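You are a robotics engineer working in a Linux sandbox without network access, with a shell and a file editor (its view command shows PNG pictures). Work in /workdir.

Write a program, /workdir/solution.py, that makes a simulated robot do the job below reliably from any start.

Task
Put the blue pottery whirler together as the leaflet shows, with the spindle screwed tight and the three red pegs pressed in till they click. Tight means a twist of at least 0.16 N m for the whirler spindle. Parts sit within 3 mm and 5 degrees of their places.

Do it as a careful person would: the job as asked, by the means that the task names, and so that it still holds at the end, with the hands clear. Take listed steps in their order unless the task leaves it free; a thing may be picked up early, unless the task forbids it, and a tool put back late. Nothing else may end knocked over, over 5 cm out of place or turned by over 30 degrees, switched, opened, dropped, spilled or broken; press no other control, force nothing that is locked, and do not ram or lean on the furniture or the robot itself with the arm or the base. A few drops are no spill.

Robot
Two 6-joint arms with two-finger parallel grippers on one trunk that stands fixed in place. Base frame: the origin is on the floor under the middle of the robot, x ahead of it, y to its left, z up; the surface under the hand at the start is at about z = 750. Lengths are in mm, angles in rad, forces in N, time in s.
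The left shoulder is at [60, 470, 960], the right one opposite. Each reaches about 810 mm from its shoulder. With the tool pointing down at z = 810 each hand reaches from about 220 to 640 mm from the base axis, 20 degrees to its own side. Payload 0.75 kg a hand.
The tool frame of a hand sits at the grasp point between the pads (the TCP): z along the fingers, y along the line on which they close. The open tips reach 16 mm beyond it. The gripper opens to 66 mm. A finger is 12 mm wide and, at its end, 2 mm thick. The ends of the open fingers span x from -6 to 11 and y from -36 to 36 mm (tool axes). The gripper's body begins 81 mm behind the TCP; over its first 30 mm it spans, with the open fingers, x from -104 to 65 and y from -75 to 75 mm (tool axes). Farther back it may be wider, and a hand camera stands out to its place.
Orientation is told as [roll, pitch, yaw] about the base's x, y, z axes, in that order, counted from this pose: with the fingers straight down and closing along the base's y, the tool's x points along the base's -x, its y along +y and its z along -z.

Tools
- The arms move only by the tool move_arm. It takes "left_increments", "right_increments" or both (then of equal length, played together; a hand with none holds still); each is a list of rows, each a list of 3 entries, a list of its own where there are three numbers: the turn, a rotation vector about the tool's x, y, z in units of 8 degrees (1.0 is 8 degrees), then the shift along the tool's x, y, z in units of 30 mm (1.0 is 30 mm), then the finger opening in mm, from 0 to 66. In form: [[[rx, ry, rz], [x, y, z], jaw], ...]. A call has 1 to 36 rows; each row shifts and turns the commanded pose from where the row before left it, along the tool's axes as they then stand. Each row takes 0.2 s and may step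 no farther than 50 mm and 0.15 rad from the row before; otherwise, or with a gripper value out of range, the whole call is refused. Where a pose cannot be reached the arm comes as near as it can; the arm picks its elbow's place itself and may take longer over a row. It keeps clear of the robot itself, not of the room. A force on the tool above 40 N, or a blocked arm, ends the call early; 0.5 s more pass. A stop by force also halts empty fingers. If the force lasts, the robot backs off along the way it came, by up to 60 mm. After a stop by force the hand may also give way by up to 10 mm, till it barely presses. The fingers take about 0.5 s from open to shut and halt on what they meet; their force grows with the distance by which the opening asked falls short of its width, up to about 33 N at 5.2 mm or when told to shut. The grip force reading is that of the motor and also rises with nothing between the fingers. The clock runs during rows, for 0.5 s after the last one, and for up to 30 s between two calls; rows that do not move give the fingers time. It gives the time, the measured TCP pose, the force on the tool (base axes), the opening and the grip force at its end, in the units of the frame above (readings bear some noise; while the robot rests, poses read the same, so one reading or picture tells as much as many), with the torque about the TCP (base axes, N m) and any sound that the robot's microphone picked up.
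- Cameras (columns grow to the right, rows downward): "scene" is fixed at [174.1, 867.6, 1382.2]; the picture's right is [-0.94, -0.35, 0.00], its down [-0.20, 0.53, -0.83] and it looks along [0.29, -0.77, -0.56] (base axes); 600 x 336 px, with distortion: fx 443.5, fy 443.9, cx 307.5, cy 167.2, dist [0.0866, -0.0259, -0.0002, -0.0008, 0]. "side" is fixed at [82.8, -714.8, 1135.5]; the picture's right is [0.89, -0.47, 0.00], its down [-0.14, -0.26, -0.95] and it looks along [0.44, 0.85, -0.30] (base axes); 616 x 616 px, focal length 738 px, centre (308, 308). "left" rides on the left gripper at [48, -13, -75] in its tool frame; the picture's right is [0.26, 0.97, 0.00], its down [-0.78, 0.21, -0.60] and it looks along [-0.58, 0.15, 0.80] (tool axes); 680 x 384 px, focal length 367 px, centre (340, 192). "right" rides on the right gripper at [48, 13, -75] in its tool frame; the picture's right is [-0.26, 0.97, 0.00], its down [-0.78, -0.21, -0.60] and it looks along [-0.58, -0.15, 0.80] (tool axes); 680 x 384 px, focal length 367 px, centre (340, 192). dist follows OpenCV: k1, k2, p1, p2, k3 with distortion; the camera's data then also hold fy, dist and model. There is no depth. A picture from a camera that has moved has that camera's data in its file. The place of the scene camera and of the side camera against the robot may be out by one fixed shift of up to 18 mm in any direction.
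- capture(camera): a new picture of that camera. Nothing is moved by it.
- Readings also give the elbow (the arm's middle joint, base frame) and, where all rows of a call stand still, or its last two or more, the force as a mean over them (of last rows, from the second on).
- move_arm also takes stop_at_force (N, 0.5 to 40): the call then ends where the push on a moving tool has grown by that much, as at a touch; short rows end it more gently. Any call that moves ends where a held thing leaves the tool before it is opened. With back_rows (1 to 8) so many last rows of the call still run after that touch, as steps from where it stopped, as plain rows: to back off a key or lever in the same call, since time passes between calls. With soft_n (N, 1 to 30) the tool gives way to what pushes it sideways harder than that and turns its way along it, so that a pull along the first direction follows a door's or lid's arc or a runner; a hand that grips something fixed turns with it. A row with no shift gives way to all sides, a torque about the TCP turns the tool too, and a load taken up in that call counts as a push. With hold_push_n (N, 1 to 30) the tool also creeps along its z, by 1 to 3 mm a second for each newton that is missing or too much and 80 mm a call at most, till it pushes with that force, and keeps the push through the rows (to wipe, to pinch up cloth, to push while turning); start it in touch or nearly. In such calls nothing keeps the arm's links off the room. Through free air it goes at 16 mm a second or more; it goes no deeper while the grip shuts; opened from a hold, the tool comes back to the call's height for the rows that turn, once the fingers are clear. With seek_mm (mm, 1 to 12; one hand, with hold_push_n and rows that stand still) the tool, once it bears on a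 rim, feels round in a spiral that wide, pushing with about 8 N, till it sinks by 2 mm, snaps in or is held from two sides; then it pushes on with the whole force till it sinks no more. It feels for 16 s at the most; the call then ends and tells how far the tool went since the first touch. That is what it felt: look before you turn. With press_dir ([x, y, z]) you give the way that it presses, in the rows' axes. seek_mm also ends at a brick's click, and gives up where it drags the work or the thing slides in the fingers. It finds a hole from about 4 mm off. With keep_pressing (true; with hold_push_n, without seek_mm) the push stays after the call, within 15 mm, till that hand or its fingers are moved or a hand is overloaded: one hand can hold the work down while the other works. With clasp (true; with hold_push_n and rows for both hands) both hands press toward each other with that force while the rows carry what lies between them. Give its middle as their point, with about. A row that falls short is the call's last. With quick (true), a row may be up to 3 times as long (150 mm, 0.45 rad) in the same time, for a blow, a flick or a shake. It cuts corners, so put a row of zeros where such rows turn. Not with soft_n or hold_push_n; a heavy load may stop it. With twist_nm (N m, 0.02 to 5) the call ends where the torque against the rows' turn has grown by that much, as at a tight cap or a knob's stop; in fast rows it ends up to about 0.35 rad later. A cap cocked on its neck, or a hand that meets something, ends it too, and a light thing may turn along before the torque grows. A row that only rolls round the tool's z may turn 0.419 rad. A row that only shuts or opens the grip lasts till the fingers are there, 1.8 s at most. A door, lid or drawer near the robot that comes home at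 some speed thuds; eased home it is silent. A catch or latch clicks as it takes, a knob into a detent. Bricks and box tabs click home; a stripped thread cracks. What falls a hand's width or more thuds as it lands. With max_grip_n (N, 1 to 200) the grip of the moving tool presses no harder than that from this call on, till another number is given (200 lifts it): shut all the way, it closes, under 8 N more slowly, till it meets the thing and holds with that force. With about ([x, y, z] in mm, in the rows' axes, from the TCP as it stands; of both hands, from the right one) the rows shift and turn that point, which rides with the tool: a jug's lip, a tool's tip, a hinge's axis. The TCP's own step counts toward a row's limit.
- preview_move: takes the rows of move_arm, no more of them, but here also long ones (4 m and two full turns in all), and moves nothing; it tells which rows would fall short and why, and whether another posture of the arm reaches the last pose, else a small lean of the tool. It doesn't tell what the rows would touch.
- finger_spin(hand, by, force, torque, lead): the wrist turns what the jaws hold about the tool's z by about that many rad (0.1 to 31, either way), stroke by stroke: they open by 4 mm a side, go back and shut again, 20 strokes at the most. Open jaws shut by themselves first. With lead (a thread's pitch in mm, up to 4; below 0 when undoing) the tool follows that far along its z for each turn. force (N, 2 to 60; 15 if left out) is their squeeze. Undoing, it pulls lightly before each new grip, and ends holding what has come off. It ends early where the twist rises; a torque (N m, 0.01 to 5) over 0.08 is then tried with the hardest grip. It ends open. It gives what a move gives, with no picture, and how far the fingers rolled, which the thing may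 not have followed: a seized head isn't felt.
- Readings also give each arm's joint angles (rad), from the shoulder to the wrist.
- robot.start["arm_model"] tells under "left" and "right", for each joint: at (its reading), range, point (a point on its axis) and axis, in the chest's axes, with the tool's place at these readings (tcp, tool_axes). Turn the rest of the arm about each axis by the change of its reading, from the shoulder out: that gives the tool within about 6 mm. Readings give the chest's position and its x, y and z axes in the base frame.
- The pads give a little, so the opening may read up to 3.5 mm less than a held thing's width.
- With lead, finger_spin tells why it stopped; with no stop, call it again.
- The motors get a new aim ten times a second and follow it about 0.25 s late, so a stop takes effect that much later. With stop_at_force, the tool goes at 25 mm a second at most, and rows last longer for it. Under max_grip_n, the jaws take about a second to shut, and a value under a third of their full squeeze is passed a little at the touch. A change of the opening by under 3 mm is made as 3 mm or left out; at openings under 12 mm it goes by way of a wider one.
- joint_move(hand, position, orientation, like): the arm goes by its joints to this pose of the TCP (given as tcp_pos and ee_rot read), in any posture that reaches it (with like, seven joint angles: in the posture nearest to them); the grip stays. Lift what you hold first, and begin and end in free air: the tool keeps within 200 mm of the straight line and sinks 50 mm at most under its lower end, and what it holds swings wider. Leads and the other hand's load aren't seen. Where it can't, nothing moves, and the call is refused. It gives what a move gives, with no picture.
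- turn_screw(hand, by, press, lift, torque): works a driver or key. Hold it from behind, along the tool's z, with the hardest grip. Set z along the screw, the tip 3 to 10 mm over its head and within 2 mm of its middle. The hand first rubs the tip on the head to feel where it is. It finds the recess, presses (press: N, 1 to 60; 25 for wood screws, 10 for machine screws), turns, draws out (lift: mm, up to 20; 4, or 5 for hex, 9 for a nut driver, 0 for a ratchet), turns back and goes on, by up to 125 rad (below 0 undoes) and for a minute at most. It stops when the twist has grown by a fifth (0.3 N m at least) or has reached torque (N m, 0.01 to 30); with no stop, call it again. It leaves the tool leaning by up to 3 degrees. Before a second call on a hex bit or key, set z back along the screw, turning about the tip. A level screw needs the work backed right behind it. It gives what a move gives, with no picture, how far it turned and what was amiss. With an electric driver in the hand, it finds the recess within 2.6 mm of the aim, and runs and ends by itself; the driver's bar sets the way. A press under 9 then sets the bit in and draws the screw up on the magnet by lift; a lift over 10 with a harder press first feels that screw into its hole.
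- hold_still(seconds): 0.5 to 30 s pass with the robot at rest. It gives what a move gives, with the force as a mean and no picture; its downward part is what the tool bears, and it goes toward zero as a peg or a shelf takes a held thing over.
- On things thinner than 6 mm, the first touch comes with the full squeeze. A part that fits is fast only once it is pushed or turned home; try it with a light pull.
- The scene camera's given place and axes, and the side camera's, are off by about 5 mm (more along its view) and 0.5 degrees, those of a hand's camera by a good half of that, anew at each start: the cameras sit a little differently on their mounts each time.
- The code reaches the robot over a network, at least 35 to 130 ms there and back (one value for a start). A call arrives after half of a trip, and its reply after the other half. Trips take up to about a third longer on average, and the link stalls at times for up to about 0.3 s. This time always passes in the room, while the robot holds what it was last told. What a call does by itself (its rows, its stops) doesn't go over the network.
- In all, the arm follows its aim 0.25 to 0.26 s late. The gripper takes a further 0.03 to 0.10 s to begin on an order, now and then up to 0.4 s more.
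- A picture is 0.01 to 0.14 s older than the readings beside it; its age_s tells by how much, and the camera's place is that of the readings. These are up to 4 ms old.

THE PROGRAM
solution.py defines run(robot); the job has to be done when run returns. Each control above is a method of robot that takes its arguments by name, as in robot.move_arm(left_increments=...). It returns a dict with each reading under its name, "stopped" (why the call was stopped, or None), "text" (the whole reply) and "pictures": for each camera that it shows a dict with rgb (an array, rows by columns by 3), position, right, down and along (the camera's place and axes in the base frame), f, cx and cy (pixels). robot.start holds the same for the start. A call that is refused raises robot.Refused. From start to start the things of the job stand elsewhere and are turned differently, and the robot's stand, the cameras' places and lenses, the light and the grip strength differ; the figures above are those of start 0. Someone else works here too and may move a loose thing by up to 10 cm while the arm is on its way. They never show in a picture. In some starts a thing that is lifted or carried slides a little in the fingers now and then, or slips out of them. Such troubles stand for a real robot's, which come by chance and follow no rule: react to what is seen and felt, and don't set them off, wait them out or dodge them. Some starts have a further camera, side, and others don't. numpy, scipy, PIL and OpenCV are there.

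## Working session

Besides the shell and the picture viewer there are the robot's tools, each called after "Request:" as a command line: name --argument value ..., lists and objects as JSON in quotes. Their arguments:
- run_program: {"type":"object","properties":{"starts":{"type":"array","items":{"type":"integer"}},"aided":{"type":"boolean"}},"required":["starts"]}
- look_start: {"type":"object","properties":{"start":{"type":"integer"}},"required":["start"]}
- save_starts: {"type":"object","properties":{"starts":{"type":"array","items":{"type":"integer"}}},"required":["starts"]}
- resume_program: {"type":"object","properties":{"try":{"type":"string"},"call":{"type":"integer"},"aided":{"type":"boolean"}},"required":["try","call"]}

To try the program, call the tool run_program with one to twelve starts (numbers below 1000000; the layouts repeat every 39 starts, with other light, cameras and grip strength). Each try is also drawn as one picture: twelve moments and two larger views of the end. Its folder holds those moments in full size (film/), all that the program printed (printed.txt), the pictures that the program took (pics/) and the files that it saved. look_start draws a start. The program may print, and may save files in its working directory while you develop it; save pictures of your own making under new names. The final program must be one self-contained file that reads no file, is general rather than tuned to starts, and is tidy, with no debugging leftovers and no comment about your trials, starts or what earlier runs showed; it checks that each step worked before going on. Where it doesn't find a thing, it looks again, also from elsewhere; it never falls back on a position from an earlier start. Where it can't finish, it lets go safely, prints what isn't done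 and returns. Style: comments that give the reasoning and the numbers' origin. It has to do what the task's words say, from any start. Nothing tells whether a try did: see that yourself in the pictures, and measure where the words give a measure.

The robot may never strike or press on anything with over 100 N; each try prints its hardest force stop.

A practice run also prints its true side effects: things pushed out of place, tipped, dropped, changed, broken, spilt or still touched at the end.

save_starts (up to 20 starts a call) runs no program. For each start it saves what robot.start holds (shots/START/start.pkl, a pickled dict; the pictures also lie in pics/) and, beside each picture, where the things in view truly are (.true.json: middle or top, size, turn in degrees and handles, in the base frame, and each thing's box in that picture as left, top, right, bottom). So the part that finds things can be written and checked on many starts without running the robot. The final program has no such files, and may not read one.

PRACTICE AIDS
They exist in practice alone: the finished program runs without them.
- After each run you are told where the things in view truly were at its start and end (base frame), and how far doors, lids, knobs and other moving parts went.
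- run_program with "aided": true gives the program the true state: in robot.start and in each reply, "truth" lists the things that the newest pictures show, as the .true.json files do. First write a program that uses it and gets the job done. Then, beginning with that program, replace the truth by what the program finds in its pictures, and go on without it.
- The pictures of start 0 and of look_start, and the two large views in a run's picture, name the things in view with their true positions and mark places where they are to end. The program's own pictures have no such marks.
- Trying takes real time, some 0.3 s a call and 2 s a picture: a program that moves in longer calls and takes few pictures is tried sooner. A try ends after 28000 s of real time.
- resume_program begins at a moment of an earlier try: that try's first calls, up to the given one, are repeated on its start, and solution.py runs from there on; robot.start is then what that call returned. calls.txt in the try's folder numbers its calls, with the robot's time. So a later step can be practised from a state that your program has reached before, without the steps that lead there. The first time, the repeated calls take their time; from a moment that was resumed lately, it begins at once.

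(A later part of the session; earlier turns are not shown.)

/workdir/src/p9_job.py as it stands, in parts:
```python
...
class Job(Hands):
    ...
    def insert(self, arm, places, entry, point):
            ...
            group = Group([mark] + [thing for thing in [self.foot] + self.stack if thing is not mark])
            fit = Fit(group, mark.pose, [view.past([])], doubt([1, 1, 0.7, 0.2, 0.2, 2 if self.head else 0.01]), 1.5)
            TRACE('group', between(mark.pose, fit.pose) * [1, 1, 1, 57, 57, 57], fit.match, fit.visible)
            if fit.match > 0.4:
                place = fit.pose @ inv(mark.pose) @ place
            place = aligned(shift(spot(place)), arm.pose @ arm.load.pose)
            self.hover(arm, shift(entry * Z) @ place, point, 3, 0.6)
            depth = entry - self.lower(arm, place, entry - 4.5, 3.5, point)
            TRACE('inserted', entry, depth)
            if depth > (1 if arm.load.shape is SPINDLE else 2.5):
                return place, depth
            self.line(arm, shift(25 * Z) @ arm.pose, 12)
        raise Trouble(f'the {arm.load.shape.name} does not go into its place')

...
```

```bash
cd /workdir && sed -n 290,540p src/p9*.py; cat dev/trace.py dev/e15.py dev/ed.py dev/t.sh
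```

```text
        TRACE('spindle', fit)
        if fit.match < 0.5:
            raise Missing(spindle)
        left = spot(fit.pose)[2] - spot(self.seat(SPINDLE_SEAT))[2]
        spindle.pose = aligned(shift(spot(fit.pose) + max(-left, 0) * Z), fit.pose)
        return left

    def over_spindle(self, spindle, tips, spins, roll):
        """The left hand's pose on the spindle's axis with its fingertips at this height on it, nearest to a roll."""
        tools = spindle.pose @ shift((tips + FINGERTIP) * Z) @ turn(Z, spins) @ FINGERS_DOWN
        return tools[np.abs(self.left.solve(tools)[:, 5] - roll).argmin()]

    def screw_in(self, spindle):
        """Run the spindle down by its shaft, in strokes of the wrist."""
        arm = self.left
        self.see_spindle(spindle, self.look_at_whirler(arm))
        arm.jaw = OPEN
        self.travel(arm, arm.solve(self.over_spindle(spindle, HEX_TOP + 6, around(72), 2.7) @ LAST_LOOK))
        arm.jaw = 34
        self.line(arm, self.over_spindle(spindle, HEX_TOP + 18, around(72), 2.7))
        # The thread has 7 to go at 1.5 a turn, and a stroke is 5.4 rad: six strokes, if none slips.
        for stroke in range(12):
            miss = arm.settle(self.over_spindle(spindle, HEX_TOP + 7, around(720), 2.7), within=1.0)
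            arm.grip(0)
            width = arm.width
            home = not arm.roll(-2.7, 0.2, twist_nm=0.12)
            TRACE('stroke', miss[:3], width, arm.twist, arm.force, home)
            arm.grip(30, 2)
            arm.roll(2.7, 0.4)
            left = self.see_spindle(spindle, self.look(arm))
            if left < (3 if home or stroke > 6 else 0):
                return
        raise Trouble('the spindle does not run down')

    def twist_home(self):
        """Turn the gripped hexagon on for one stroke; tells whether it has become tight.

        The twist reading holds about 0.13 N m of the wrist's own friction and as
        much noise. So 0.42 in the mean of three is well over the 0.16 asked for, and
        not much more can be had: the foot turns along on the table.
        """
        arm, twists = self.left, []
        stopped = not arm.roll(-2.0, 0.06, twist_nm=0.15)
        while stopped and len(twists) < 16 and not (len(twists) > 2 and np.mean(twists[-3:]) > 0.42):
            arm.roll(arm.aim[5] - 0.02 * (arm.twist < 0.5), 0.03)
            twists.append(arm.twist)
            TRACE('tighten', arm.q[5], (arm.aim[5] - arm.q[5]) * 1000, arm.twist)
        arm.roll(arm.q[5], 0.05)
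        return stopped and np.mean(twists[-3:]) > 0.34

    def tighten(self, spindle):
        """The pads slip on the round shaft, so the last twist is given on the hexagon."""
        arm = self.left
        for _ in range(6):
            goal = self.over_spindle(spindle, HEX_BOTTOM + 4, around(6) + 30 * DEG, 2.2)
            arm.jaw = 48
            self.line(arm, shift(20 * Z) @ goal)
            arm.settle(goal, within=1.2)
            arm.grip(0, 4)
            TRACE('hex', arm.width)
            tight = self.twist_home()
            arm.grip(48)
            self.line(arm, shift(30 * Z) @ arm.pose)
            arm.jaw = OPEN
            self.line(arm, shift(25 * Z) @ arm.pose)
            left = self.see_spindle(spindle, self.look(arm))
            TRACE('home', tight, left)
            if tight and left < 3:
                return
        raise Trouble('the spindle does not get tight')

    def mount_spindle(self, spindle):
        if spindle not in self.stack:
            self.make_ready()
            self.stand_spindle(spindle)
        self.screw_in(spindle)
        self.tighten(spindle)

    def free_bosses(self):
        places = self.head.pose @ shift(BOSSES - PEG_SHOULDER * Z)
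        return places[[all(apart(spot(place), part.middle) > 20 for part in self.stack if part.shape is PEG) for place in places]]

    def press(self, arm, goal, point):
        """Push down toward goal with a point of the tool, harder and harder, till there is a click."""
        before = arm.clicks
        for force in range(6, 31, 3):  # The task's range for push fits.
            height = spot(arm.pose)[2] - spot(goal)[2]
            if arm.clicks > before or height < -9:  # So deep, the fingers must be sliding.
                break
            self.line(arm, shift((height - 1.5) * Z) @ goal, 4, free=False, bend=arm.bend(-force * Z, point))
            TRACE('press', force, between(goal, arm.pose) * [1, 1, 1, 57, 57, 57], arm.force, arm.width, arm.clicks)
        self.line(arm, shift((spot(arm.pose) - spot(goal)) * Z) @ goal, 4, free=False)

    def press_on_top(self, peg):
        """Press a peg that stands in its hole with the shut fingertips."""
        place = shift(spot(peg.pose) + PEG_TOP * Z)
        # A tilted tip touches with its lower edge, so that edge is aimed.
        tilts = both_ways(0, 8, 16, 24)
        points = [np.array([PAD_X + 4.5 * np.sign(tilt), 0, FINGERTIP]) for tilt in tilts]
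        grips = [FINGERS_DOWN @ turn(Y, -tilt * DEG) @ shift(-point) for tilt, point in zip(tilts, points)]
        arm = self.left
        (costs,), (spins,) = best_spins(arm, PEG, place[None], grips, [0] * len(grips), self.besides(peg))
        if np.isinf(costs.min()):
            raise Trouble('no way to press the peg')
        goal, point = place @ spins[costs.argmin()] @ grips[costs.argmin()], points[costs.argmin()]
        self.travel(arm, arm.solve(shift(30 * Z) @ goal))
        arm.grip(0, 4)
        arm.settle(shift(6 * arm.arc(point)) @ goal, point, 0.8, on_arc=True)
        arm.dip(point, 7)
        self.press(arm, goal, point)
        self.line(arm, shift(35 * Z) @ goal)
        arm.grip(OPEN)

    def height_in_boss(self, peg, places, view):
        """How far over its home a view shows a peg in one of these bosses, or None."""
        fits = [Fit(PEG, best_poses([view], PEG, place[None], grid([0], [0], np.arange(-1, 9)), 1, 1)[0][1],
                    [view], doubt([1, 1, 2, 2, 2, 1]), 1.5) for place in places]
        fit, place = max(zip(fits, places), key=lambda pair: pair[0].match * pair[0].tint)
        TRACE('in boss', between(place, fit.pose)[:3], fit)
        if fit.match < 0.4 or fit.tint < 0.5:
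            return None
        peg.pose = shift((spot(fit.pose) - spot(place)) * Z) @ place
        return spot(peg.pose)[2] - spot(place)[2]

    def press_in(self, peg):
        """Set a peg into a free boss, if it is not yet in one, and press it till it has clicked and sits home."""
        arm = self.left
        if peg not in self.stack:
            arm = self.fetch(peg, self.free_bosses())
            place, _ = self.insert(arm, self.free_bosses, PEG_SHOULDER - PEG_TIP, PEG_TIP * Z)
            self.lower(arm, place, 4.5)
            if not self.clicked():
                self.press(arm, place @ inv(arm.load.pose), carry(arm.load.pose, PEG_TIP * Z[None])[0])
            self.let_go(arm, place)
            self.stack.append(peg)
        for presses in range(3):
            view = self.look_at_whirler(arm)
            homes = self.head.pose @ shift(BOSSES - PEG_SHOULDER * Z)
            rise = self.height_in_boss(peg, homes[[apart(spot(homes), peg.middle).argmin()]], view)
            if rise is None:
                raise Missing(peg)
            # Should the click have gone unheard, the peg stays put under the full push.
            if rise < 2.5 and (presses or self.clicked()):
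                self.clicks = self.left.clicks + self.right.clicks
                return
            self.press_on_top(peg)
            arm = self.left
        raise Trouble('the peg does not click')

    def clicked(self):
        return self.left.clicks + self.right.clicks > self.clicks

    def find_again(self, part):
        """Find a part that was moved or has fallen."""
        if part is self.foot:
            return self.find_whirler()
        self.room.things = self.besides(part)
        if part in self.stack:
            self.stack.remove(part)
        height = self.next_height()
        if part.shape in (WASHER, BALL_RING, HEAD) and apart(part.middle, self.foot.middle) < 25 and self.seated(part, height):
            return self.note_on_whirler(part, height)
        if part.shape is PEG and self.head and apart(part.middle, self.foot.middle) < 90:
            view = self.look_at_whirler(self.left)
            if self.height_in_boss(part, self.free_bosses(), view) is not None:
                self.room.things.append(part)
                return self.stack.append(part)
        heights = RING_LEVELS + [HEAD_TOP] if part.shape in THICKNESS else [0, BOARD_TOP]
        pose, views = self.look_for(part.shape, heights, part.middle)
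        board, = self.room.of(BOARD)
        rings = [ring for ring in self.room.things + [part] if on_post(ring) and board.distance(ring.middle[None]) < 12]
        part.pose = pose
        self.room.things.append(part)
        if on_post(part) and apart(carry(board.pose, POSTS), part.middle).min() > 8:
            # A ring that sits at a post's height, but not on a known post, has been moved with its board.
            moved = self.find_board(part, views)
            if moved is not None:
                for ring in rings:
                    ring.pose = pose if ring is part else moved @ inv(board.pose) @ ring.pose
                board.pose = moved

    def next_height(self):
        return SPINDLE_SEAT + HEX_TOP + sum(THICKNESS.get(part.shape, 0) for part in self.stack)

    def recover(self):
        """Get back to empty hands, with the place of every part known."""
        for arm in self.arms:
            self.astray += filter(None, [self.back_off(arm)])
        for arm in self.arms:
            self.empty(arm)
        while self.astray:
            self.find_again(self.astray[0])
            del self.astray[0]

    def attempt(self, step, *arguments):
        """Do a step; after trouble, put things right and do it again."""
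        for tries in range(9):
            try:
                if tries:
                    self.recover()
                return step(*arguments)
            except (Trouble, self.robot.Refused, ValueError) as trouble:  # A fit to nothing is a ValueError.
                print(f'Trouble: {trouble}')
                TRACE('trouble', trouble, where())
                if isinstance(trouble, Missing) and trouble.thing not in self.astray:
                    self.astray.append(trouble.thing)
        raise Lost('the trouble does not end')

    def finish(self, step, *arguments):
        """Do the next step of the leaflet."""
        self.attempt(step, *arguments)
        print(f'Done: {self.undone.pop(0)}')
        TRACE('step', self)

    def assemble(self):
        self.attempt(self.calibrate)
        self.attempt(self.survey)
        TRACE('things', *self.room.things)
        TRACE('step', self)
        room = self.room
        (spindle,), (ring,), (head,), washers = room.of(SPINDLE), room.of(BALL_RING), room.of(HEAD), room.of(WASHER)
        self.finish(self.mount_spindle, spindle)
        for part in (washers[0], ring, washers[1]):
            self.finish(self.slip_on, part, self.next_height())
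        self.attempt(self.ready_pegs)
        self.finish(self.slip_on, head, HEAD_SEAT)
        self.clicks = self.left.clicks + self.right.clicks
        # The right hand reaches only the bosses on its own side, so its pegs go first.
        for peg in sorted(room.of(PEG), key=lambda peg: peg.middle[1]):
            self.finish(self.press_in, peg)

    def withdraw(self):
        """End with both hands empty and clear of everything."""
        for arm in self.arms:
            for step in (self.back_off, self.empty, lambda arm: self.travel(arm, PARKED)):
                try:
                    step(arm)
                except (Trouble, self.robot.Refused, ValueError) as trouble:
                    print(f'Trouble: {trouble}')


def run(robot):
    job = Job(robot)
    try:
        job.assemble()
    except Lost as reason:
        print(f'Giving up, since {reason}. Not done: {", ".join(job.undone)}.')
    finally:
        job.withdraw()
import pickle,time,os
np.set_printoptions(precision=2,suppress=True,linewidth=250)
class Counted:
    """counts calls as calls.txt does, logs replies"""
    n=0;clock=0
    def __init__(s,r): s.r=r;s.start=r.start;s.Refused=r.Refused
    def __getattr__(s,k):
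        f=getattr(s.r,k)
        def g(**a):
            out=f(**a);Counted.n+=1;Counted.clock=out.get('clock',Counted.clock)
            if k!='capture':
                extra=[l for l in out['text'].split('\n') if not l.startswith(('left','right','chest','clock'))]
                if extra: TRACE('TEXT',extra,[x for x in out if not x.startswith(('left','right','chest','clock','text','stopped','pictures'))])
                LOG.append((Counted.n,k,a,{x:y for x,y in out.items() if x!='pictures'}))
            return out
        return g
LOG=[]
def TRACE(tag,*a):
    def f(x):
        if isinstance(x,Fit): return f"[{getattr(x.shape,'name','')} {spot(x.pose)} z{x.pose[:3,2]} m{x.match:.2f} v{x.visible:.2f} t{x.tint:.2f}]"
        if isinstance(x,Hold): return f'H(w{x.thickness:.0f} jaw{x.jaw:.0f} h{carry(x.tool,x.pad[None])[0,2]:.0f} tilt{np.arctan2(x.tool[0,2],-x.tool[2,2])/DEG:.0f} c{x.cost:.1f})'
        if isinstance(x,Chain): return x.name
        if isinstance(x,Shape): return x.name
        if isinstance(x,Thing): return f"<{x.shape.name} {spot(x.pose)} z{x.pose[:3,2]}>"
        if isinstance(x,np.ndarray) and x.shape==(4,4): return f"P{spot(x)}z{x[:3,2]}"
        if isinstance(x,np.ndarray) and x.size>12: return f"rms{np.sqrt(np.mean(x**2)):.2f}"
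        if isinstance(x,float): return f"{x:.2f}"
        return str(x)
    with open('trace.txt','a') as o: print(f'#{Counted.n} t{Counted.clock:.0f} c{time.process_time():.0f}',tag,*map(f,a),file=o)
    if tag=='step': checkpoint(*a)
SHAPES={s.name:s for s in (FOOT,SPINDLE,PEG,WASHER,BALL_RING,HEAD,BOARD,LEAFLET,RIM,SHEET)}
class _P(pickle.Pickler):
    def persistent_id(s,o):
        if isinstance(o,Shape): return ('shape',o.name)
        if isinstance(o,Counted): return ('robot',)
        if isinstance(o,type) and o.__name__ in ('Thing','Room','Arm','Eyes','Job','Hands','View','Hold','Job'): return ('class',o.__name__)
def checkpoint(job,*a):
    views=job.views;job.views=[]
    with open(f'state_{Counted.n}.pkl','wb') as o: _P(o).dump(job)
    job.views=views;save_log()
def save_log(): pickle.dump(LOG,open('log.pkl','wb'))
def restore(path,robot):
    class U(pickle.Unpickler):
        def persistent_load(s,p): return SHAPES[p[1]] if p[0]=='shape' else robot if p[0]=='robot' else globals()[p[1]]
    Counted.n=int(path.split('_')[-1][:-4])
    e=U(open(path,'rb')).load()
    for a in e.arms:
        q,w=a.q,a.width;a.read(robot.start);TRACE('restore',a,(a.q-q)*1000,a.width-w,robot.start.get('stopped'))
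        assert np.abs(a.q-q).max()<.04 and abs(a.width-w)<3,'replay differs'
    return e
def dump_views(e,name='views.pkl'):
    pickle.dump(dict(err=[a.error for a in e.arms],wood=[a.wood for a in e.arms],foot=e.foot.pose,views=[(v.arm.name,v.q,v.width,cv2.imencode('.png',v.rgb)[1]) for v in e.views]),open(name,'wb'))
_look=Eyes.look
def _traced_look(s,arm):
    v=_look(s,arm);os.makedirs('looks',exist_ok=True);cv2.imwrite(f'looks/{Counted.n}.png',v.rgb[...,::-1])
    pickle.dump(dict(arm=arm.name,q=v.q,width=v.width,err=arm.error,wood=arm.wood,focal=v.focal,centre=v.centre,load=v.load and (v.load.shape.name,v.load.pose),pad=getattr(arm,'hold',None) and arm.hold.pad,things=[(t.shape.name,t.pose) for t in s.room.things]),open(f'looks/{Counted.n}.pkl','wb'))
    return v
Eyes.look=_traced_look
def where():
    import traceback
    return ' '.join(l.split(', in ')[1]+':'+l.split('line ')[1].split(',')[0] for l in traceback.format_exc().split('\n') if ', in ' in l)
_run=run
def run(robot):
    try: _run(Counted(robot))
    except Exception as x: print('CRASH',repr(x),where())
    TRACE('end');save_log()
def sub(f,a,b,n=1):
    f='/workdir/src/'+[x for x in __import__('os').listdir('/workdir/src') if x.startswith(f)][0]
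    s=open(f).read(); assert s.count(a)>=1,(f,a); assert n!=1 or s.count(a)==1,(f,a,s.count(a)); open(f,'w').write(s.replace(a,b))
def cut(f,a,b,new):
    f='/workdir/src/'+[x for x in __import__('os').listdir('/workdir/src') if x.startswith(f)][0]
    s=open(f).read();assert s.count(a)==1,(f,a,s.count(a));i=s.index(a);j=s.index(b,i) if b else len(s);open(f,'w').write(s[:i]+new+s[j:])
#!/bin/bash
# t.sh RUN 'tag|tag' [width] [from] [to]
sed 's/\[ */[/g; s/  */ /g; s/ \]/]/g; s/-0\.\([] ]\)/0\1/g; s/\.\([] ]\)/\1/g; s/ t[0-9]* c[0-9]*//; s/z\[0 0 1\]//g; s/\([0-9][0-9][0-9]\)\.[0-9]*/\1/g; s/P\[0 0 0\] //; s/attempt:[0-9]* //; s/; the commanded pose is now the measured one//' /workdir/runs/$1/trace.txt | grep -E "^#[0-9]+ (${2:-.})" | awk -v a=${4:-0} -v b=${5:-99999} '{n=substr($1,2)+0; if(n>=a&&n<=b) print}' | cut -c1-${3:-150}
```

```bash
cd /workdir && for r in 021_start7 021_start13 021_start24 022_start71 022_start48 022_start40 022_start47; do echo "== $r"; dev/t.sh $r 'inserted|left|trouble' 110 | tr '\n' ';' | sed 's/inserted/ins/g'; echo; done
```

```text
== 021_start7
#101 ins 2.00 1.77;#214 ins 49.00 3.23;#214 left 45.77;#254 ins 42.00 6.51;#259 left 1.61;#290 ins 34.00 5.05;#295 left 1.40;#326 ins 27.00 9.53;#327 left 0.94;#369 ins 10.80 4.61;#423 ins 10.80 5.22;#455 ins 10.80 4.56;
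== 021_start13
#114 ins 2.00 2.12;#232 ins 49.00 4.90;#237 left 1.95;#272 ins 42.00 5.37;#276 left 0.08;#303 ins 34.00 11.03;#308 left 3.39;#344 ins 27.00 5.48;#346 left 1.06;#375 ins 10.80 5.08;#409 ins 10.80 5.35;#441 ins 10.80 3.05;
== 021_start24
#121 ins 2.00 2.02;#260 ins 49.00 7.11;#265 left 1.42;#305 ins 42.00 4.98;#309 left -0.37;#341 ins 34.00 4.62;#344 left 0.06;#385 ins 27.00 5.56;#387 left 0.73;#421 ins 10.80 2.97;#446 trouble the peg does not lie in the fingers as it should press_in:2009 insert:1711 see_load:1533;#457 trouble the peg is not where it was press_in:2007 fetch:1696 take:1509 grasp:1487;#491 ins 10.80 6.00;#535 ins 10.80 6.40;
== 022_start71
#123 ins 2.00 1.65;#233 ins 49.00 4.64;#237 left 1.98;#271 ins 42.00 -0.48;#285 ins 42.00 2.04;#297 ins 42.00 1.34;#298 trouble the ball ring does not go into its place slip_on:1816 insert:1756;#325 ins 42.00 8.94;#328 left -0.25;#366 ins 34.00 1.51;#386 ins 34.00 2.33;#401 ins 34.00 0.86;#402 trouble the washer does not go into its place slip_on:1816 insert:1756;#436 ins 34.00 0.73;#445 ins 34.00 5.83;#448 left 0.74;#484 trouble stopped in row 11 (left hand): the held thing left the tool slip_on:1816 insert:1733 look_at_whir;#507 trouble stopped in row 6 (left hand): the held thing left the tool slip_on:1816 insert:1733 look_at_whirl;#551 ins 27.00 5.33;#556 left -0.57;#591 ins 10.80 3.84;#632 ins 10.80 4.31;#677 ins 10.80 4.30;
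== 022_start48
#83 trouble stopped in row 4 (right hand): the held thing left the tool mount_spindle:1996 stand_spindle:1914 ;#120 ins 2.00 1.10;#223 ins 49.00 7.50;#227 left -0.36;#254 ins 42.00 4.67;#262 left 1.66;#288 ins 34.00 9.09;#290 left 0.30;#357 ins 27.00 5.49;#360 left -0.21;#396 trouble stopped in row 8 (right hand): the held thing left the tool press_in:2051 insert:1751 lower:1582 ;#408 trouble the peg is not where it was press_in:2050 fetch:1720 take:1526 grasp:1504;#449 ins 10.80 5.46;#473 trouble the peg is not where it was press_in:2062;#503 trouble the fingers missed the peg press_in:2050 fetch:1720 take:1526 grasp:1523;#526 trouble the fingers missed the peg press_in:2050 fetch:1720 take:1526 grasp:1523;#549 trouble the fingers missed the peg press_in:2050 fetch:1720 take:1526 grasp:1523;#572 trouble the fingers missed the peg press_in:2050 fetch:1720 take:1526 grasp:1523;#595 trouble the fingers missed the peg press_in:2050 fetch:1720 take:1526 grasp:1523;#618 trouble the fingers missed the peg press_in:2050 fetch:1720 take:1526 grasp:1523;
== 022_start40
#58 trouble the fingers missed the peg mount_spindle:1995 make_ready:1904 clear_way:1866 relay:1857 take:1526 ;#62 trouble the peg is not where it was mount_spindle:1995 make_ready:1904 clear_way:1866 relay:1857 take:1526;#115 ins 2.00 2.38;#234 ins 49.00 1.19;#255 ins 49.00 1.49;#275 ins 49.00 0.72;#276 trouble the washer does not go into its place slip_on:1816 insert:1756;#308 ins 49.00 5.76;#312 left 1.40;#338 ins 42.00 5.31;#344 left 0.84;#380 ins 34.00 1.39;#391 ins 34.00 5.05;#396 left 1.79;#400 trouble no way to take the peg ready_pegs:1873 relay:1854 plan:1469;#402 trouble no way to take the peg ready_pegs:1873 relay:1854 plan:1469;#404 trouble no way to take the peg ready_pegs:1873 relay:1854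 plan:1469;#406 trouble no way to take the peg ready_pegs:1873 relay:1854 plan:1469;#408 trouble no way to take the peg ready_pegs:1873 relay:1854 plan:1469;#410 trouble no way to take the peg ready_pegs:1873 relay:1854 plan:1469;#412 trouble no way to take the peg ready_pegs:1873 relay:1854 plan:1469;#414 trouble no way to take the peg ready_pegs:1873 relay:1854 plan:1469;#416 trouble no way to take the peg ready_pegs:1873 relay:1854 plan:1469;
== 022_start47
#103 ins 2.00 1.76;#109 trouble the spindle is not where it was mount_spindle:1997 screw_in:1937 see_spindle:1924;#149 ins 2.00 1.04;#245 ins 49.00 2.07;#265 ins 49.00 -0.76;#285 ins 49.00 9.26;#288 left -0.43;#315 ins 42.00 5.66;#319 left 0.77;#352 ins 34.00 2.12;#366 ins 34.00 3.20;#366 left 30.80;#413 ins 27.00 9.14;#414 left 0.69;#450 ins 10.80 4.88;#494 ins 10.80 5.58;#540 ins 10.80 5.37;#570 trouble the peg is not where it was press_in:2062;
```

```bash
cd /workdir && cat dev/ld.py dev/tv.py dev/lg.py; cat dev/dry.py
```

```text
exec(open('/workdir/dev/tv.py').read())
import os
run=sys.argv[1];ns=[int(x) for x in sys.argv[2].split(',')];ims=[]
for n in ns:
    v=look(run,n);e=Hands.__new__(Hands)
    try: Hands.see_load(v.arm,v)
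    except Trouble: pass
    p=v.tool@v.arm.load.pose
    a=draw(v,[(v.arm.load.shape,p,'')],2);b=cv2.resize(v.rgb[...,::-1],None,fx=2,fy=2,interpolation=cv2.INTER_CUBIC)
    c=(v.project(spot(p))*2).astype(int);x0=int(np.clip(c[0]-200,0,960));y0=int(np.clip(c[1]-170,0,768-340))
    ims.append(np.vstack([b[y0:y0+340,x0:x0+400],a[y0:y0+340,x0:x0+400]]))
sheet(ims,len(ims),scale=.8)
# offline helpers: load library, posed views of run 004
import glob,pickle,time,json,sys
exec(''.join(open(f).read() for f in sorted(glob.glob('/workdir/src/p?_*.py'))))
np.set_printoptions(precision=2,suppress=True,linewidth=220)
class Fake(Chain):
    width=66.;load=None
    def __init__(s,n): Chain.__init__(s,n);s.name=n
def draw(view,items,scale=1):
    im=view.rgb[...,::-1].copy();im[view.free==0]=im[view.free==0]//2+[60,0,0]
    im=cv2.resize(im,None,fx=scale,fy=scale,interpolation=cv2.INTER_CUBIC)
    for shape,pose,txt in items:
        uv=(view.project(carry(pose,shape.seen(pose,view.eye)[0]))+.5)*scale-.5
        for u in np.clip(uv,-99,9999): cv2.circle(im,(int(u[0]*4),int(u[1]*4)),2,(0,255,0),-1,cv2.LINE_AA,2)
        c=np.clip(uv.mean(0),-99,9999);cv2.putText(im,txt,(int(c[0])-20,int(c[1])-15),0,0.45,(255,0,255),1)
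    return im
def sheet(ims,cols,out='/tmp/a.png',scale=1):
    ims=list(ims)
    while len(ims)%cols: ims.append(ims[0]*0)
    cv2.imwrite(out,cv2.resize(np.vstack([np.hstack(ims[i:i+cols]) for i in range(0,len(ims),cols)]),None,fx=scale,fy=scale,interpolation=cv2.INTER_AREA))
def run_pics(run,hands=('left','right')):
    out=[]
    for f in sorted(glob.glob(f'/workdir/runs/{run}/pics/*.json')):
        h=f[:-5].split('_')[-1]
        if h in hands:
            p=json.load(open(f));p=p.get('camera',p) if 'position' not in p else p
            p={k:np.array(v) if isinstance(v,list) else v for k,v in p.items()};p['rgb']=cv2.imread(f[:-4]+'png')[...,::-1].copy();p['file']=f
            out.append((h,p))
    return out
def load(run):
    d=pickle.load(open(f'/workdir/runs/{run}/views.pkl','rb'));A={}
    for n,err,w in zip(('left','right'),d['err'],d['wood']): A[n]=Fake(n);A[n].error=err;A[n].wood=w
    V=[]
    for n,q,width,png in d['views']:
        a=A[n];a.width=width;c=a.told(q)@a.mount
        V.append(View(dict(right=c[:3,0],down=c[:3,1],along=c[:3,2],position=c[:3,3],rgb=cv2.imdecode(png,1),f=367.4,cx=340,cy=192),a))
    for a in A.values(): a.wood=np.median(np.hstack([v.wood() for v in V if v.arm is a]),1)
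    return A,V,d['foot']
def truth(run):
    i=int(run.split('start')[1])%39;T={}
    for f in glob.glob(f'/workdir/shots/{i}/pics/*.true.json'):
        for x in json.load(open(f))['things']: T[(x['name'],tuple(x['centre']))]=x
    return list(T.values())
RUNS=['008_start0','009_start7','009_start13','009_start24','009_start27']
SHAPES={s.name:s for s in (FOOT,SPINDLE,PEG,WASHER,BALL_RING,HEAD,BOARD,LEAFLET,RIM,SHEET)}
def look(run,n):
    d=pickle.load(open(f'/workdir/runs/{run}/looks/{n}.pkl','rb'));a=Fake(d['arm']);a.error=d['err'];a.wood=d['wood'];a.width=d['width']
    a.load=d['load'] and Thing(SHAPES[d['load'][0]],d['load'][1]);a.hold=type('H',(),dict(pad=d['pad']))
    c=a.told(d['q'])@a.mount
    v=View(dict(right=c[:3,0],down=c[:3,1],along=c[:3,2],position=c[:3,3],rgb=cv2.imread(f'/workdir/runs/{run}/looks/{n}.png')[...,::-1].copy(),f=d['focal'],cx=d['centre'][0]+.5,cy=d['centre'][1]+.5),a)
    v.things=[Thing(SHAPES[n],p) for n,p in d['things']];return v
def state(path):
    class U(pickle.Unpickler):
        def persistent_load(s,p): return SHAPES[p[1]] if p[0]=='shape' else None if p[0]=='robot' else globals()[p[1]]
    return U(open(path,'rb')).load()
TRACE=lambda *a:0
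# lg.py RUN lookN from to : joints, true-ish tool place, force and nearest things per call
exec(open('/workdir/dev/tv.py').read())
run=sys.argv[1];L=pickle.load(open(f'/workdir/runs/{run}/log.pkl','rb'));v=look(run,int(sys.argv[2]));a=v.arm;h=a.name
for n,k,arg,out in L:
    if int(sys.argv[3])<=n<=int(sys.argv[4]):
        told=shift(out[h+'_tcp_pos']);told[:3,:3]=Rotation.from_euler('xyz',out[h+'_ee_rot']).as_matrix();q=a.untold(told@FINGERS_DOWN);T=a.tool(q)
        P=carry(T,np.r_[BODY,both_fingers(FINGER,out[h+'_width']).reshape(-1,3)]);d=[(float(t.distance(P).min().round(1)),t.shape.name,carry(inv(T),P)[t.distance(P).argmin()].round().tolist()) for t in v.things]
        print(n,q,spot(T).round(1),out[h+'_contact_force'],out[h+'_width'],*sorted(d,key=lambda x:x[0])[0],'minx',P[:,0].min().round(),out['stopped'] or '')
print(T[:3,:3].T.ravel())
# dry run of the job's planning on layouts from truth: dry.py seed layouts...
exec(open('/workdir/dev/plan1.py').read().replace('Hands.__new__(Hands)','Dry.__new__(Dry)'))
out=[];last=[]
TRACE=lambda *a:last.append(a)
class Dry(Job):
    def travel(s,arm,goal):
        for mover,target in ((arm.other,PARKED),(arm,goal)):
            if np.abs(mover.q-target).max()>.001:
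                if s.room.route(mover,target) is None: out.append('NOWAY');pickle.dump((mover.name,mover.q,target,mover.error,mover.width,mover.load and (mover.load.shape.name,mover.load.pose),[(t.shape.name,t.pose) for t in s.room.things]),open(f'/tmp/noway_{seed}_{i}_{len(out)}.pkl','wb'))
                mover.q=target.copy()
    def grasp(s,arm,thing,hold,spin):
        arm.width=66.;s.travel(arm,arm.solve(thing.pose@spin@hold.entry@LAST_LOOK))
        p=[l for l in last if l[0] in('plan','drag')][-1]
        out.append(f"{thing.shape.name[:2]}{arm.name[0].upper()}{p[2]:.1f}"+(f'(w{hold.thickness:.0f}j{hold.jaw:.0f})' if hold.cost>.45 else ''))
        arm.q=arm.solve(thing.pose@spin@hold.entry);s.room.things.remove(thing)
        arm.load,arm.hold,arm.width=Thing(thing.shape,inv(spin@hold.tool)),hold,hold.thickness;arm.load.part=thing;arm.bare_sag=0
    def line(s,arm,goal,*a,**k): arm.q=arm.solve(goal)
    def lower(s,arm,place,low,*a): arm.q=arm.solve(place@inv(arm.load.pose));return 0
    def lay_down(s,arm,rests): Job.lay_down(s,arm,rests);out[-1]+='>'+'b'*int(spot(rests[0])[2]>772)
    def look_at_whirler(s,*a): pass
    def put(s,arm,places,entry):
        place=s.best_put(arm,places);s.travel(arm,arm.solve(shift((entry+22)*Z)@place@inv(arm.load.pose)));s.lower(arm,place,0)
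        s.stack.append(arm.load.part);s.let_go(arm,place)
seed=int(sys.argv[1])
for i in map(int,sys.argv[2:]):
    e=world(i);e.stack=[];e.head=None;e.astray=[];e.left.other,e.right.other=e.right,e.left;e.room.unknown=25;rng=np.random.default_rng(seed*100+i)
    for a in e.arms:
        a.grip=lambda *x:0;a.bend=lambda *x:0;a.force=0;a.sag=0;type(a).pose=property(lambda a:a.tool(a.q))
        if seed: a.error=rng.normal(size=18)*ERROR_SIZES*.7;a.error[12:14]=rng.normal(size=2)*5
    out=[];t0=time.time();f0=e.foot.middle.copy();r=e.room
    try:
        e.make_ready();out.append(f'[{apart(f0,e.foot.middle):.0f}]')
        sp=r.of(SPINDLE)[0];pl=e.seat(SPINDLE_START)[None];e.put(e.fetch(sp,pl),pl,2)
        W=r.of(WASHER)
        for p in (W[0],r.of(BALL_RING)[0],W[1],r.of(HEAD)[0]):
            if p.shape is HEAD: e.ready_pegs()
            h=e.next_height();pl=e.seat(h)[None]@turn(Z,around(18)[:3] if p.shape is HEAD else [0.]);e.put(e.fetch(p,pl),pl,SHAFT_TOP-h)
        e.head=p
        for peg in sorted(r.of(PEG),key=lambda p:p.middle[1]): e.put(e.fetch(peg,e.free_bosses()),e.free_bosses(),11)
    except Trouble as x:
        p=[l for l in last if l[0] in('plan','drag')][-1];out.append(f'FAIL {x} {p[1].middle[:2].round() if p[0]=="plan" else p[1]}')
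    print(i,f'{time.time()-t0:.0f}s',' '.join(out),flush=True)
```

```bash
cd /workdir && dev/t.sh 022_start71 'plan|load|group|hover|dip|inserted' 190 238 330; echo; dev/t.sh 022_start47 'plan|load|group|hover|dip|inserted' 190 215 290
```

```text
#241 plan <ball ring [428 -223 776] > 0.48 right H(w38 jaw52 h4 tilt24 c0.0) None
#255 load <ball ring [4.07 0 15.06] z[-0.41 0 -0.91]> P[2.47 0 16.66]z[-0.39 0 -0.92] [ball ring [247 10.72 876] z[0.56 0.06 0.83] m0.96 v0.88 t0.97]
#257 hover 10 [0.59 0.68 0.6 0.18 -0.25 -0.11]
#258 load <ball ring [2.47 0 16.66] z[-0.39 0 -0.92]> P[2.9 0.1 15.92]z[-0.4 0 -0.92] [ball ring [408 65.75 865] z[0.02 0.02 1] m0.95 v0.88 t0.97]
#258 group [-0.81 -0.65 -0.42 0.12 0.11 0] 0.64 0.38
#266 hover 3 [-0.05 -0.3 0.11 0.13 -0.23 -0.06]
#267 dip [0.76 1.81 44.89] [-3.3 -6 1.6] 36.00 right
#268 dip [0.84 1.43 42.48] [-9.5 -14.4 1.5] 36.00 right
#269 dip [0.84 1.53 42.48] [-9.3 -13.6 2.9] 36.00 right
#270 dip [0.94 1.63 42.58] [-8.9 -15.1 1.8] 36.00 right
#271 dip [0.94 1.63 42.48] [-6.1 -10.8 3.8] 36.00 right
#271 inserted 42.00 -0.48
#274 load <ball ring [2.9 0.1 15.92] z[-0.4 0 -0.92]> P[3.36 0.07 16.7]z[-0.47 -0.01 -0.88] [ball ring [289 57.15 892] z[0.11 0.33 0.94] m0.89 v0.86 t0.97]
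#276 hover 10 [-0.37 -0.47 -1.13 -0.27 -0.06 0.24]
#277 load <ball ring [3.36 0.07 16.7] z[-0.47 -0.01 -0.88]> P[3.87 0.08 17.56]z[-0.52 -0.01 -0.86] [ball ring [410 67.56 869] z[0.03 0.03 1] m0.88 v0.87 t0.97]
#277 group [-0.27 -0.12 -0.19 0.11 0.07 0] 0.62 0.25
#280 hover 3 [0.24 0.23 -0.28 -0.27 -0.03 -0.18]
#281 dip [-0.57 0.08 42.67] [-2.1 -1.1 2.3] 35.80 right
#282 dip [-0.88 0.17 40.17] [-4.1 -5.3 2.8] 35.80 right
#283 dip [-0.88 0.27 40.07] [-2.4 -4 3.8] 35.80 right
#284 dip [-0.8 0.37 40.06] [-3.3 -3.9 7.2] 35.80 right
#285 dip [-0.7 0.37 39.96] [-4.3 -5.8 7.5] 35.80 right
#285 inserted 42.00 2.04
#288 load <ball ring [3.87 0.08 17.56] z[-0.52 -0.01 -0.86]> P[3.94 0.04 17.48]z[-0.52 -0.01 -0.86] [ball ring [317 59.53 874] z[0.32 -0.07 0.94] m0.90 v0.87 t0.97]
#290 hover 10 [-1.13 -1.28 -0.37 -0.15 -0.01 0]
#291 load <ball ring [3.94 0.04 17.48] z[-0.52 -0.01 -0.86]> P[3.87 0.05 17.65]z[-0.52 -0.01 -0.86] [ball ring [409 68.57 866]  m0.92 v0.87 t0.97]
#291 group [0.23 -1.24 -0.4 0.13 0.08 0] 0.60 0.21
#292 hover 3 [-0.05 -0.49 0.23 0 -0.04 0.12]
#293 dip [0.09 0.85 41.85] [-0.7 -0.2 2] 35.80 right
#294 dip [0.37 1.29 40.85] [0.8 1.8 3.9] 35.80 right
#295 dip [0.37 1.29 40.75] [-1.3 -3 4.4] 35.80 right
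#296 dip [0.37 1.33 40.66] [-2.6 -3.5 6.9] 35.80 right
#297 dip [0.47 1.33 40.66] [-1.6 -3.4 8.5] 35.80 right
#297 inserted 42.00 1.34
#307 plan <ball ring [515 -55.55 752] > 1.08 right H(w38 jaw52 h4 tilt24 c0.0) None
#317 load <ball ring [5.55 0 15.79] z[-0.41 0 -0.91]> P[4.32 0.06 18.3]z[-0.39 0 -0.92] [ball ring [348 -76.86 866] z[0.43 0.39 0.82] m0.93 v0.86 t0.97]
#319 hover 10 [0.87 -0.6 1.1 -0.09 -0.09 -0.19]
#320 load <ball ring [4.32 0.06 18.3] z[-0.39 0 -0.92]> P[4.38 0.08 18.22]z[-0.39 0 -0.92] [ball ring [407 67.3 864] z[0.01 0 1] m0.96 v0.86 t0.97]
#320 group [0.18 -0.7 -0.12 0.14 0.1 0] 0.65 0.35
#323 hover 3 [0.12 -0.07 0.35 0.19 -0.02 0.03]
#324 dip [0.07 0.5 40.78] [0.6 1.9 4.1] 35.80 right
#325 dip [-1.6 -1.58 33.06] [-7 -9.9 1] 35.80 right
#325 inserted 42.00 8.94

#222 plan <washer [407 -163 776] > 1.79 right H(w38 jaw52 h4 tilt40 c0.0) None
#237 load <washer [5.54 0 15.87] z[-0.64 0 -0.77]> P[5.14 0.08 16.62]z[-0.65 -0.02 -0.76] [washer [375 125 886] z[0.46 -0.03 0.89] m0.80 v0.77 t0.92]
#239 hover 10 [0.19 1.4 0.3 -0.09 0.05 0.07]
#240 load <washer [5.14 0.08 16.62] z[-0.65 -0.02 -0.76]> P[5.2 0.25 16.48]z[-0.65 -0.02 -0.76] [washer [464 115 865] z[0.01 0 1] m0.76 v0.75 t0.88]
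#240 group [-0.5 -0.49 -0.43 -0.01 0.03 0] 0.26 0.15
#241 hover 3 [-0.25 0.44 -0.23 -0.19 0 0.02]
#242 dip [-0.47 -0.81 47.22] [-5.2 -6.7 1.6] 36.80 right
#243 dip [-0.47 -0.61 47.02] [1.8 2.8 4.9] 36.80 right
#244 dip [-0.57 -0.46 47.03] [-6.7 -9.5 5.5] 36.80 right
#245 dip [-0.55 -0.28 46.93] [-0.9 -2.1 6.4] 36.80 right
#245 inserted 49.00 2.07
#248 load <washer [5.2 0.25 16.48] z[-0.65 -0.02 -0.76]> P[5.79 0.28 16.93]z[-0.72 -0.03 -0.7] [washer [335 79.82 939] z[0.33 0.34 0.88] m0.52 v0.76 t0.95]
#250 hover 10 [1.87 -0.04 0.3 0.01 -0.03 -0.19]
#251 load <washer [5.79 0.28 16.93] z[-0.72 -0.03 -0.7]> P[5.75 0.33 15.74]z[-0.67 -0.02 -0.74] [washer [462 116 866] z[-0.05 -0.04 1] m0.76 v0.75 t0.97]
#251 group [-0.18 -0.18 -0.38 0.01 -0.01 0] 0.10 0.09
#261 hover 3 [-0.43 0.04 -0.6 0.02 0.75 0.43]
#262 dip [0.95 0.52 50.01] [-7.9 -12.8 2.7] 36.80 right
#263 dip [1.18 1.08 50.15] [-0.1 -1.6 4.1] 36.80 right
#264 dip [1.19 1.32 49.95] [-6.1 -11.3 5] 36.80 right
#265 dip [1.49 1.74 49.76] [-5.7 -10.9 4.9] 36.60 right
#265 inserted 49.00 -0.76
#268 load <washer [5.75 0.33 15.74] z[-0.67 -0.02 -0.74]> P[5.85 0.24 15.95]z[-0.72 -0.01 -0.7] [washer [388 104 840] z[0.26 0.24 0.94] m0.73 v0.74 t0.88]
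#271 hover 10 [-0.32 -0.48 -0.66 -0.27 0.08 0]
#272 load <washer [5.85 0.24 15.95] z[-0.72 -0.01 -0.7]> P[5.99 0.3 15.91]z[-0.72 -0.01 -0.69] [washer [465 117 868] z[0 -0.01 1] m0.75 v0.73 t0.97]
#272 group [0.26 0.23 0.43 -0.01 0.02 0] 0.18 0.12
#282 hover 3 [0.62 1.1 0.48 0.1 -0.12 -0.06]
#283 dip [-0.55 -0.87 47.55] [-0.3 0.1 2.9] 36.60 right
#284 dip [-1.02 -0.3 47.09] [-5 -7.1 5.5] 36.60 right
#285 dip [-2.12 -1.1 39.74] [-5.5 -11.3 1.1] 36.60 right
#285 inserted 49.00 9.26
```

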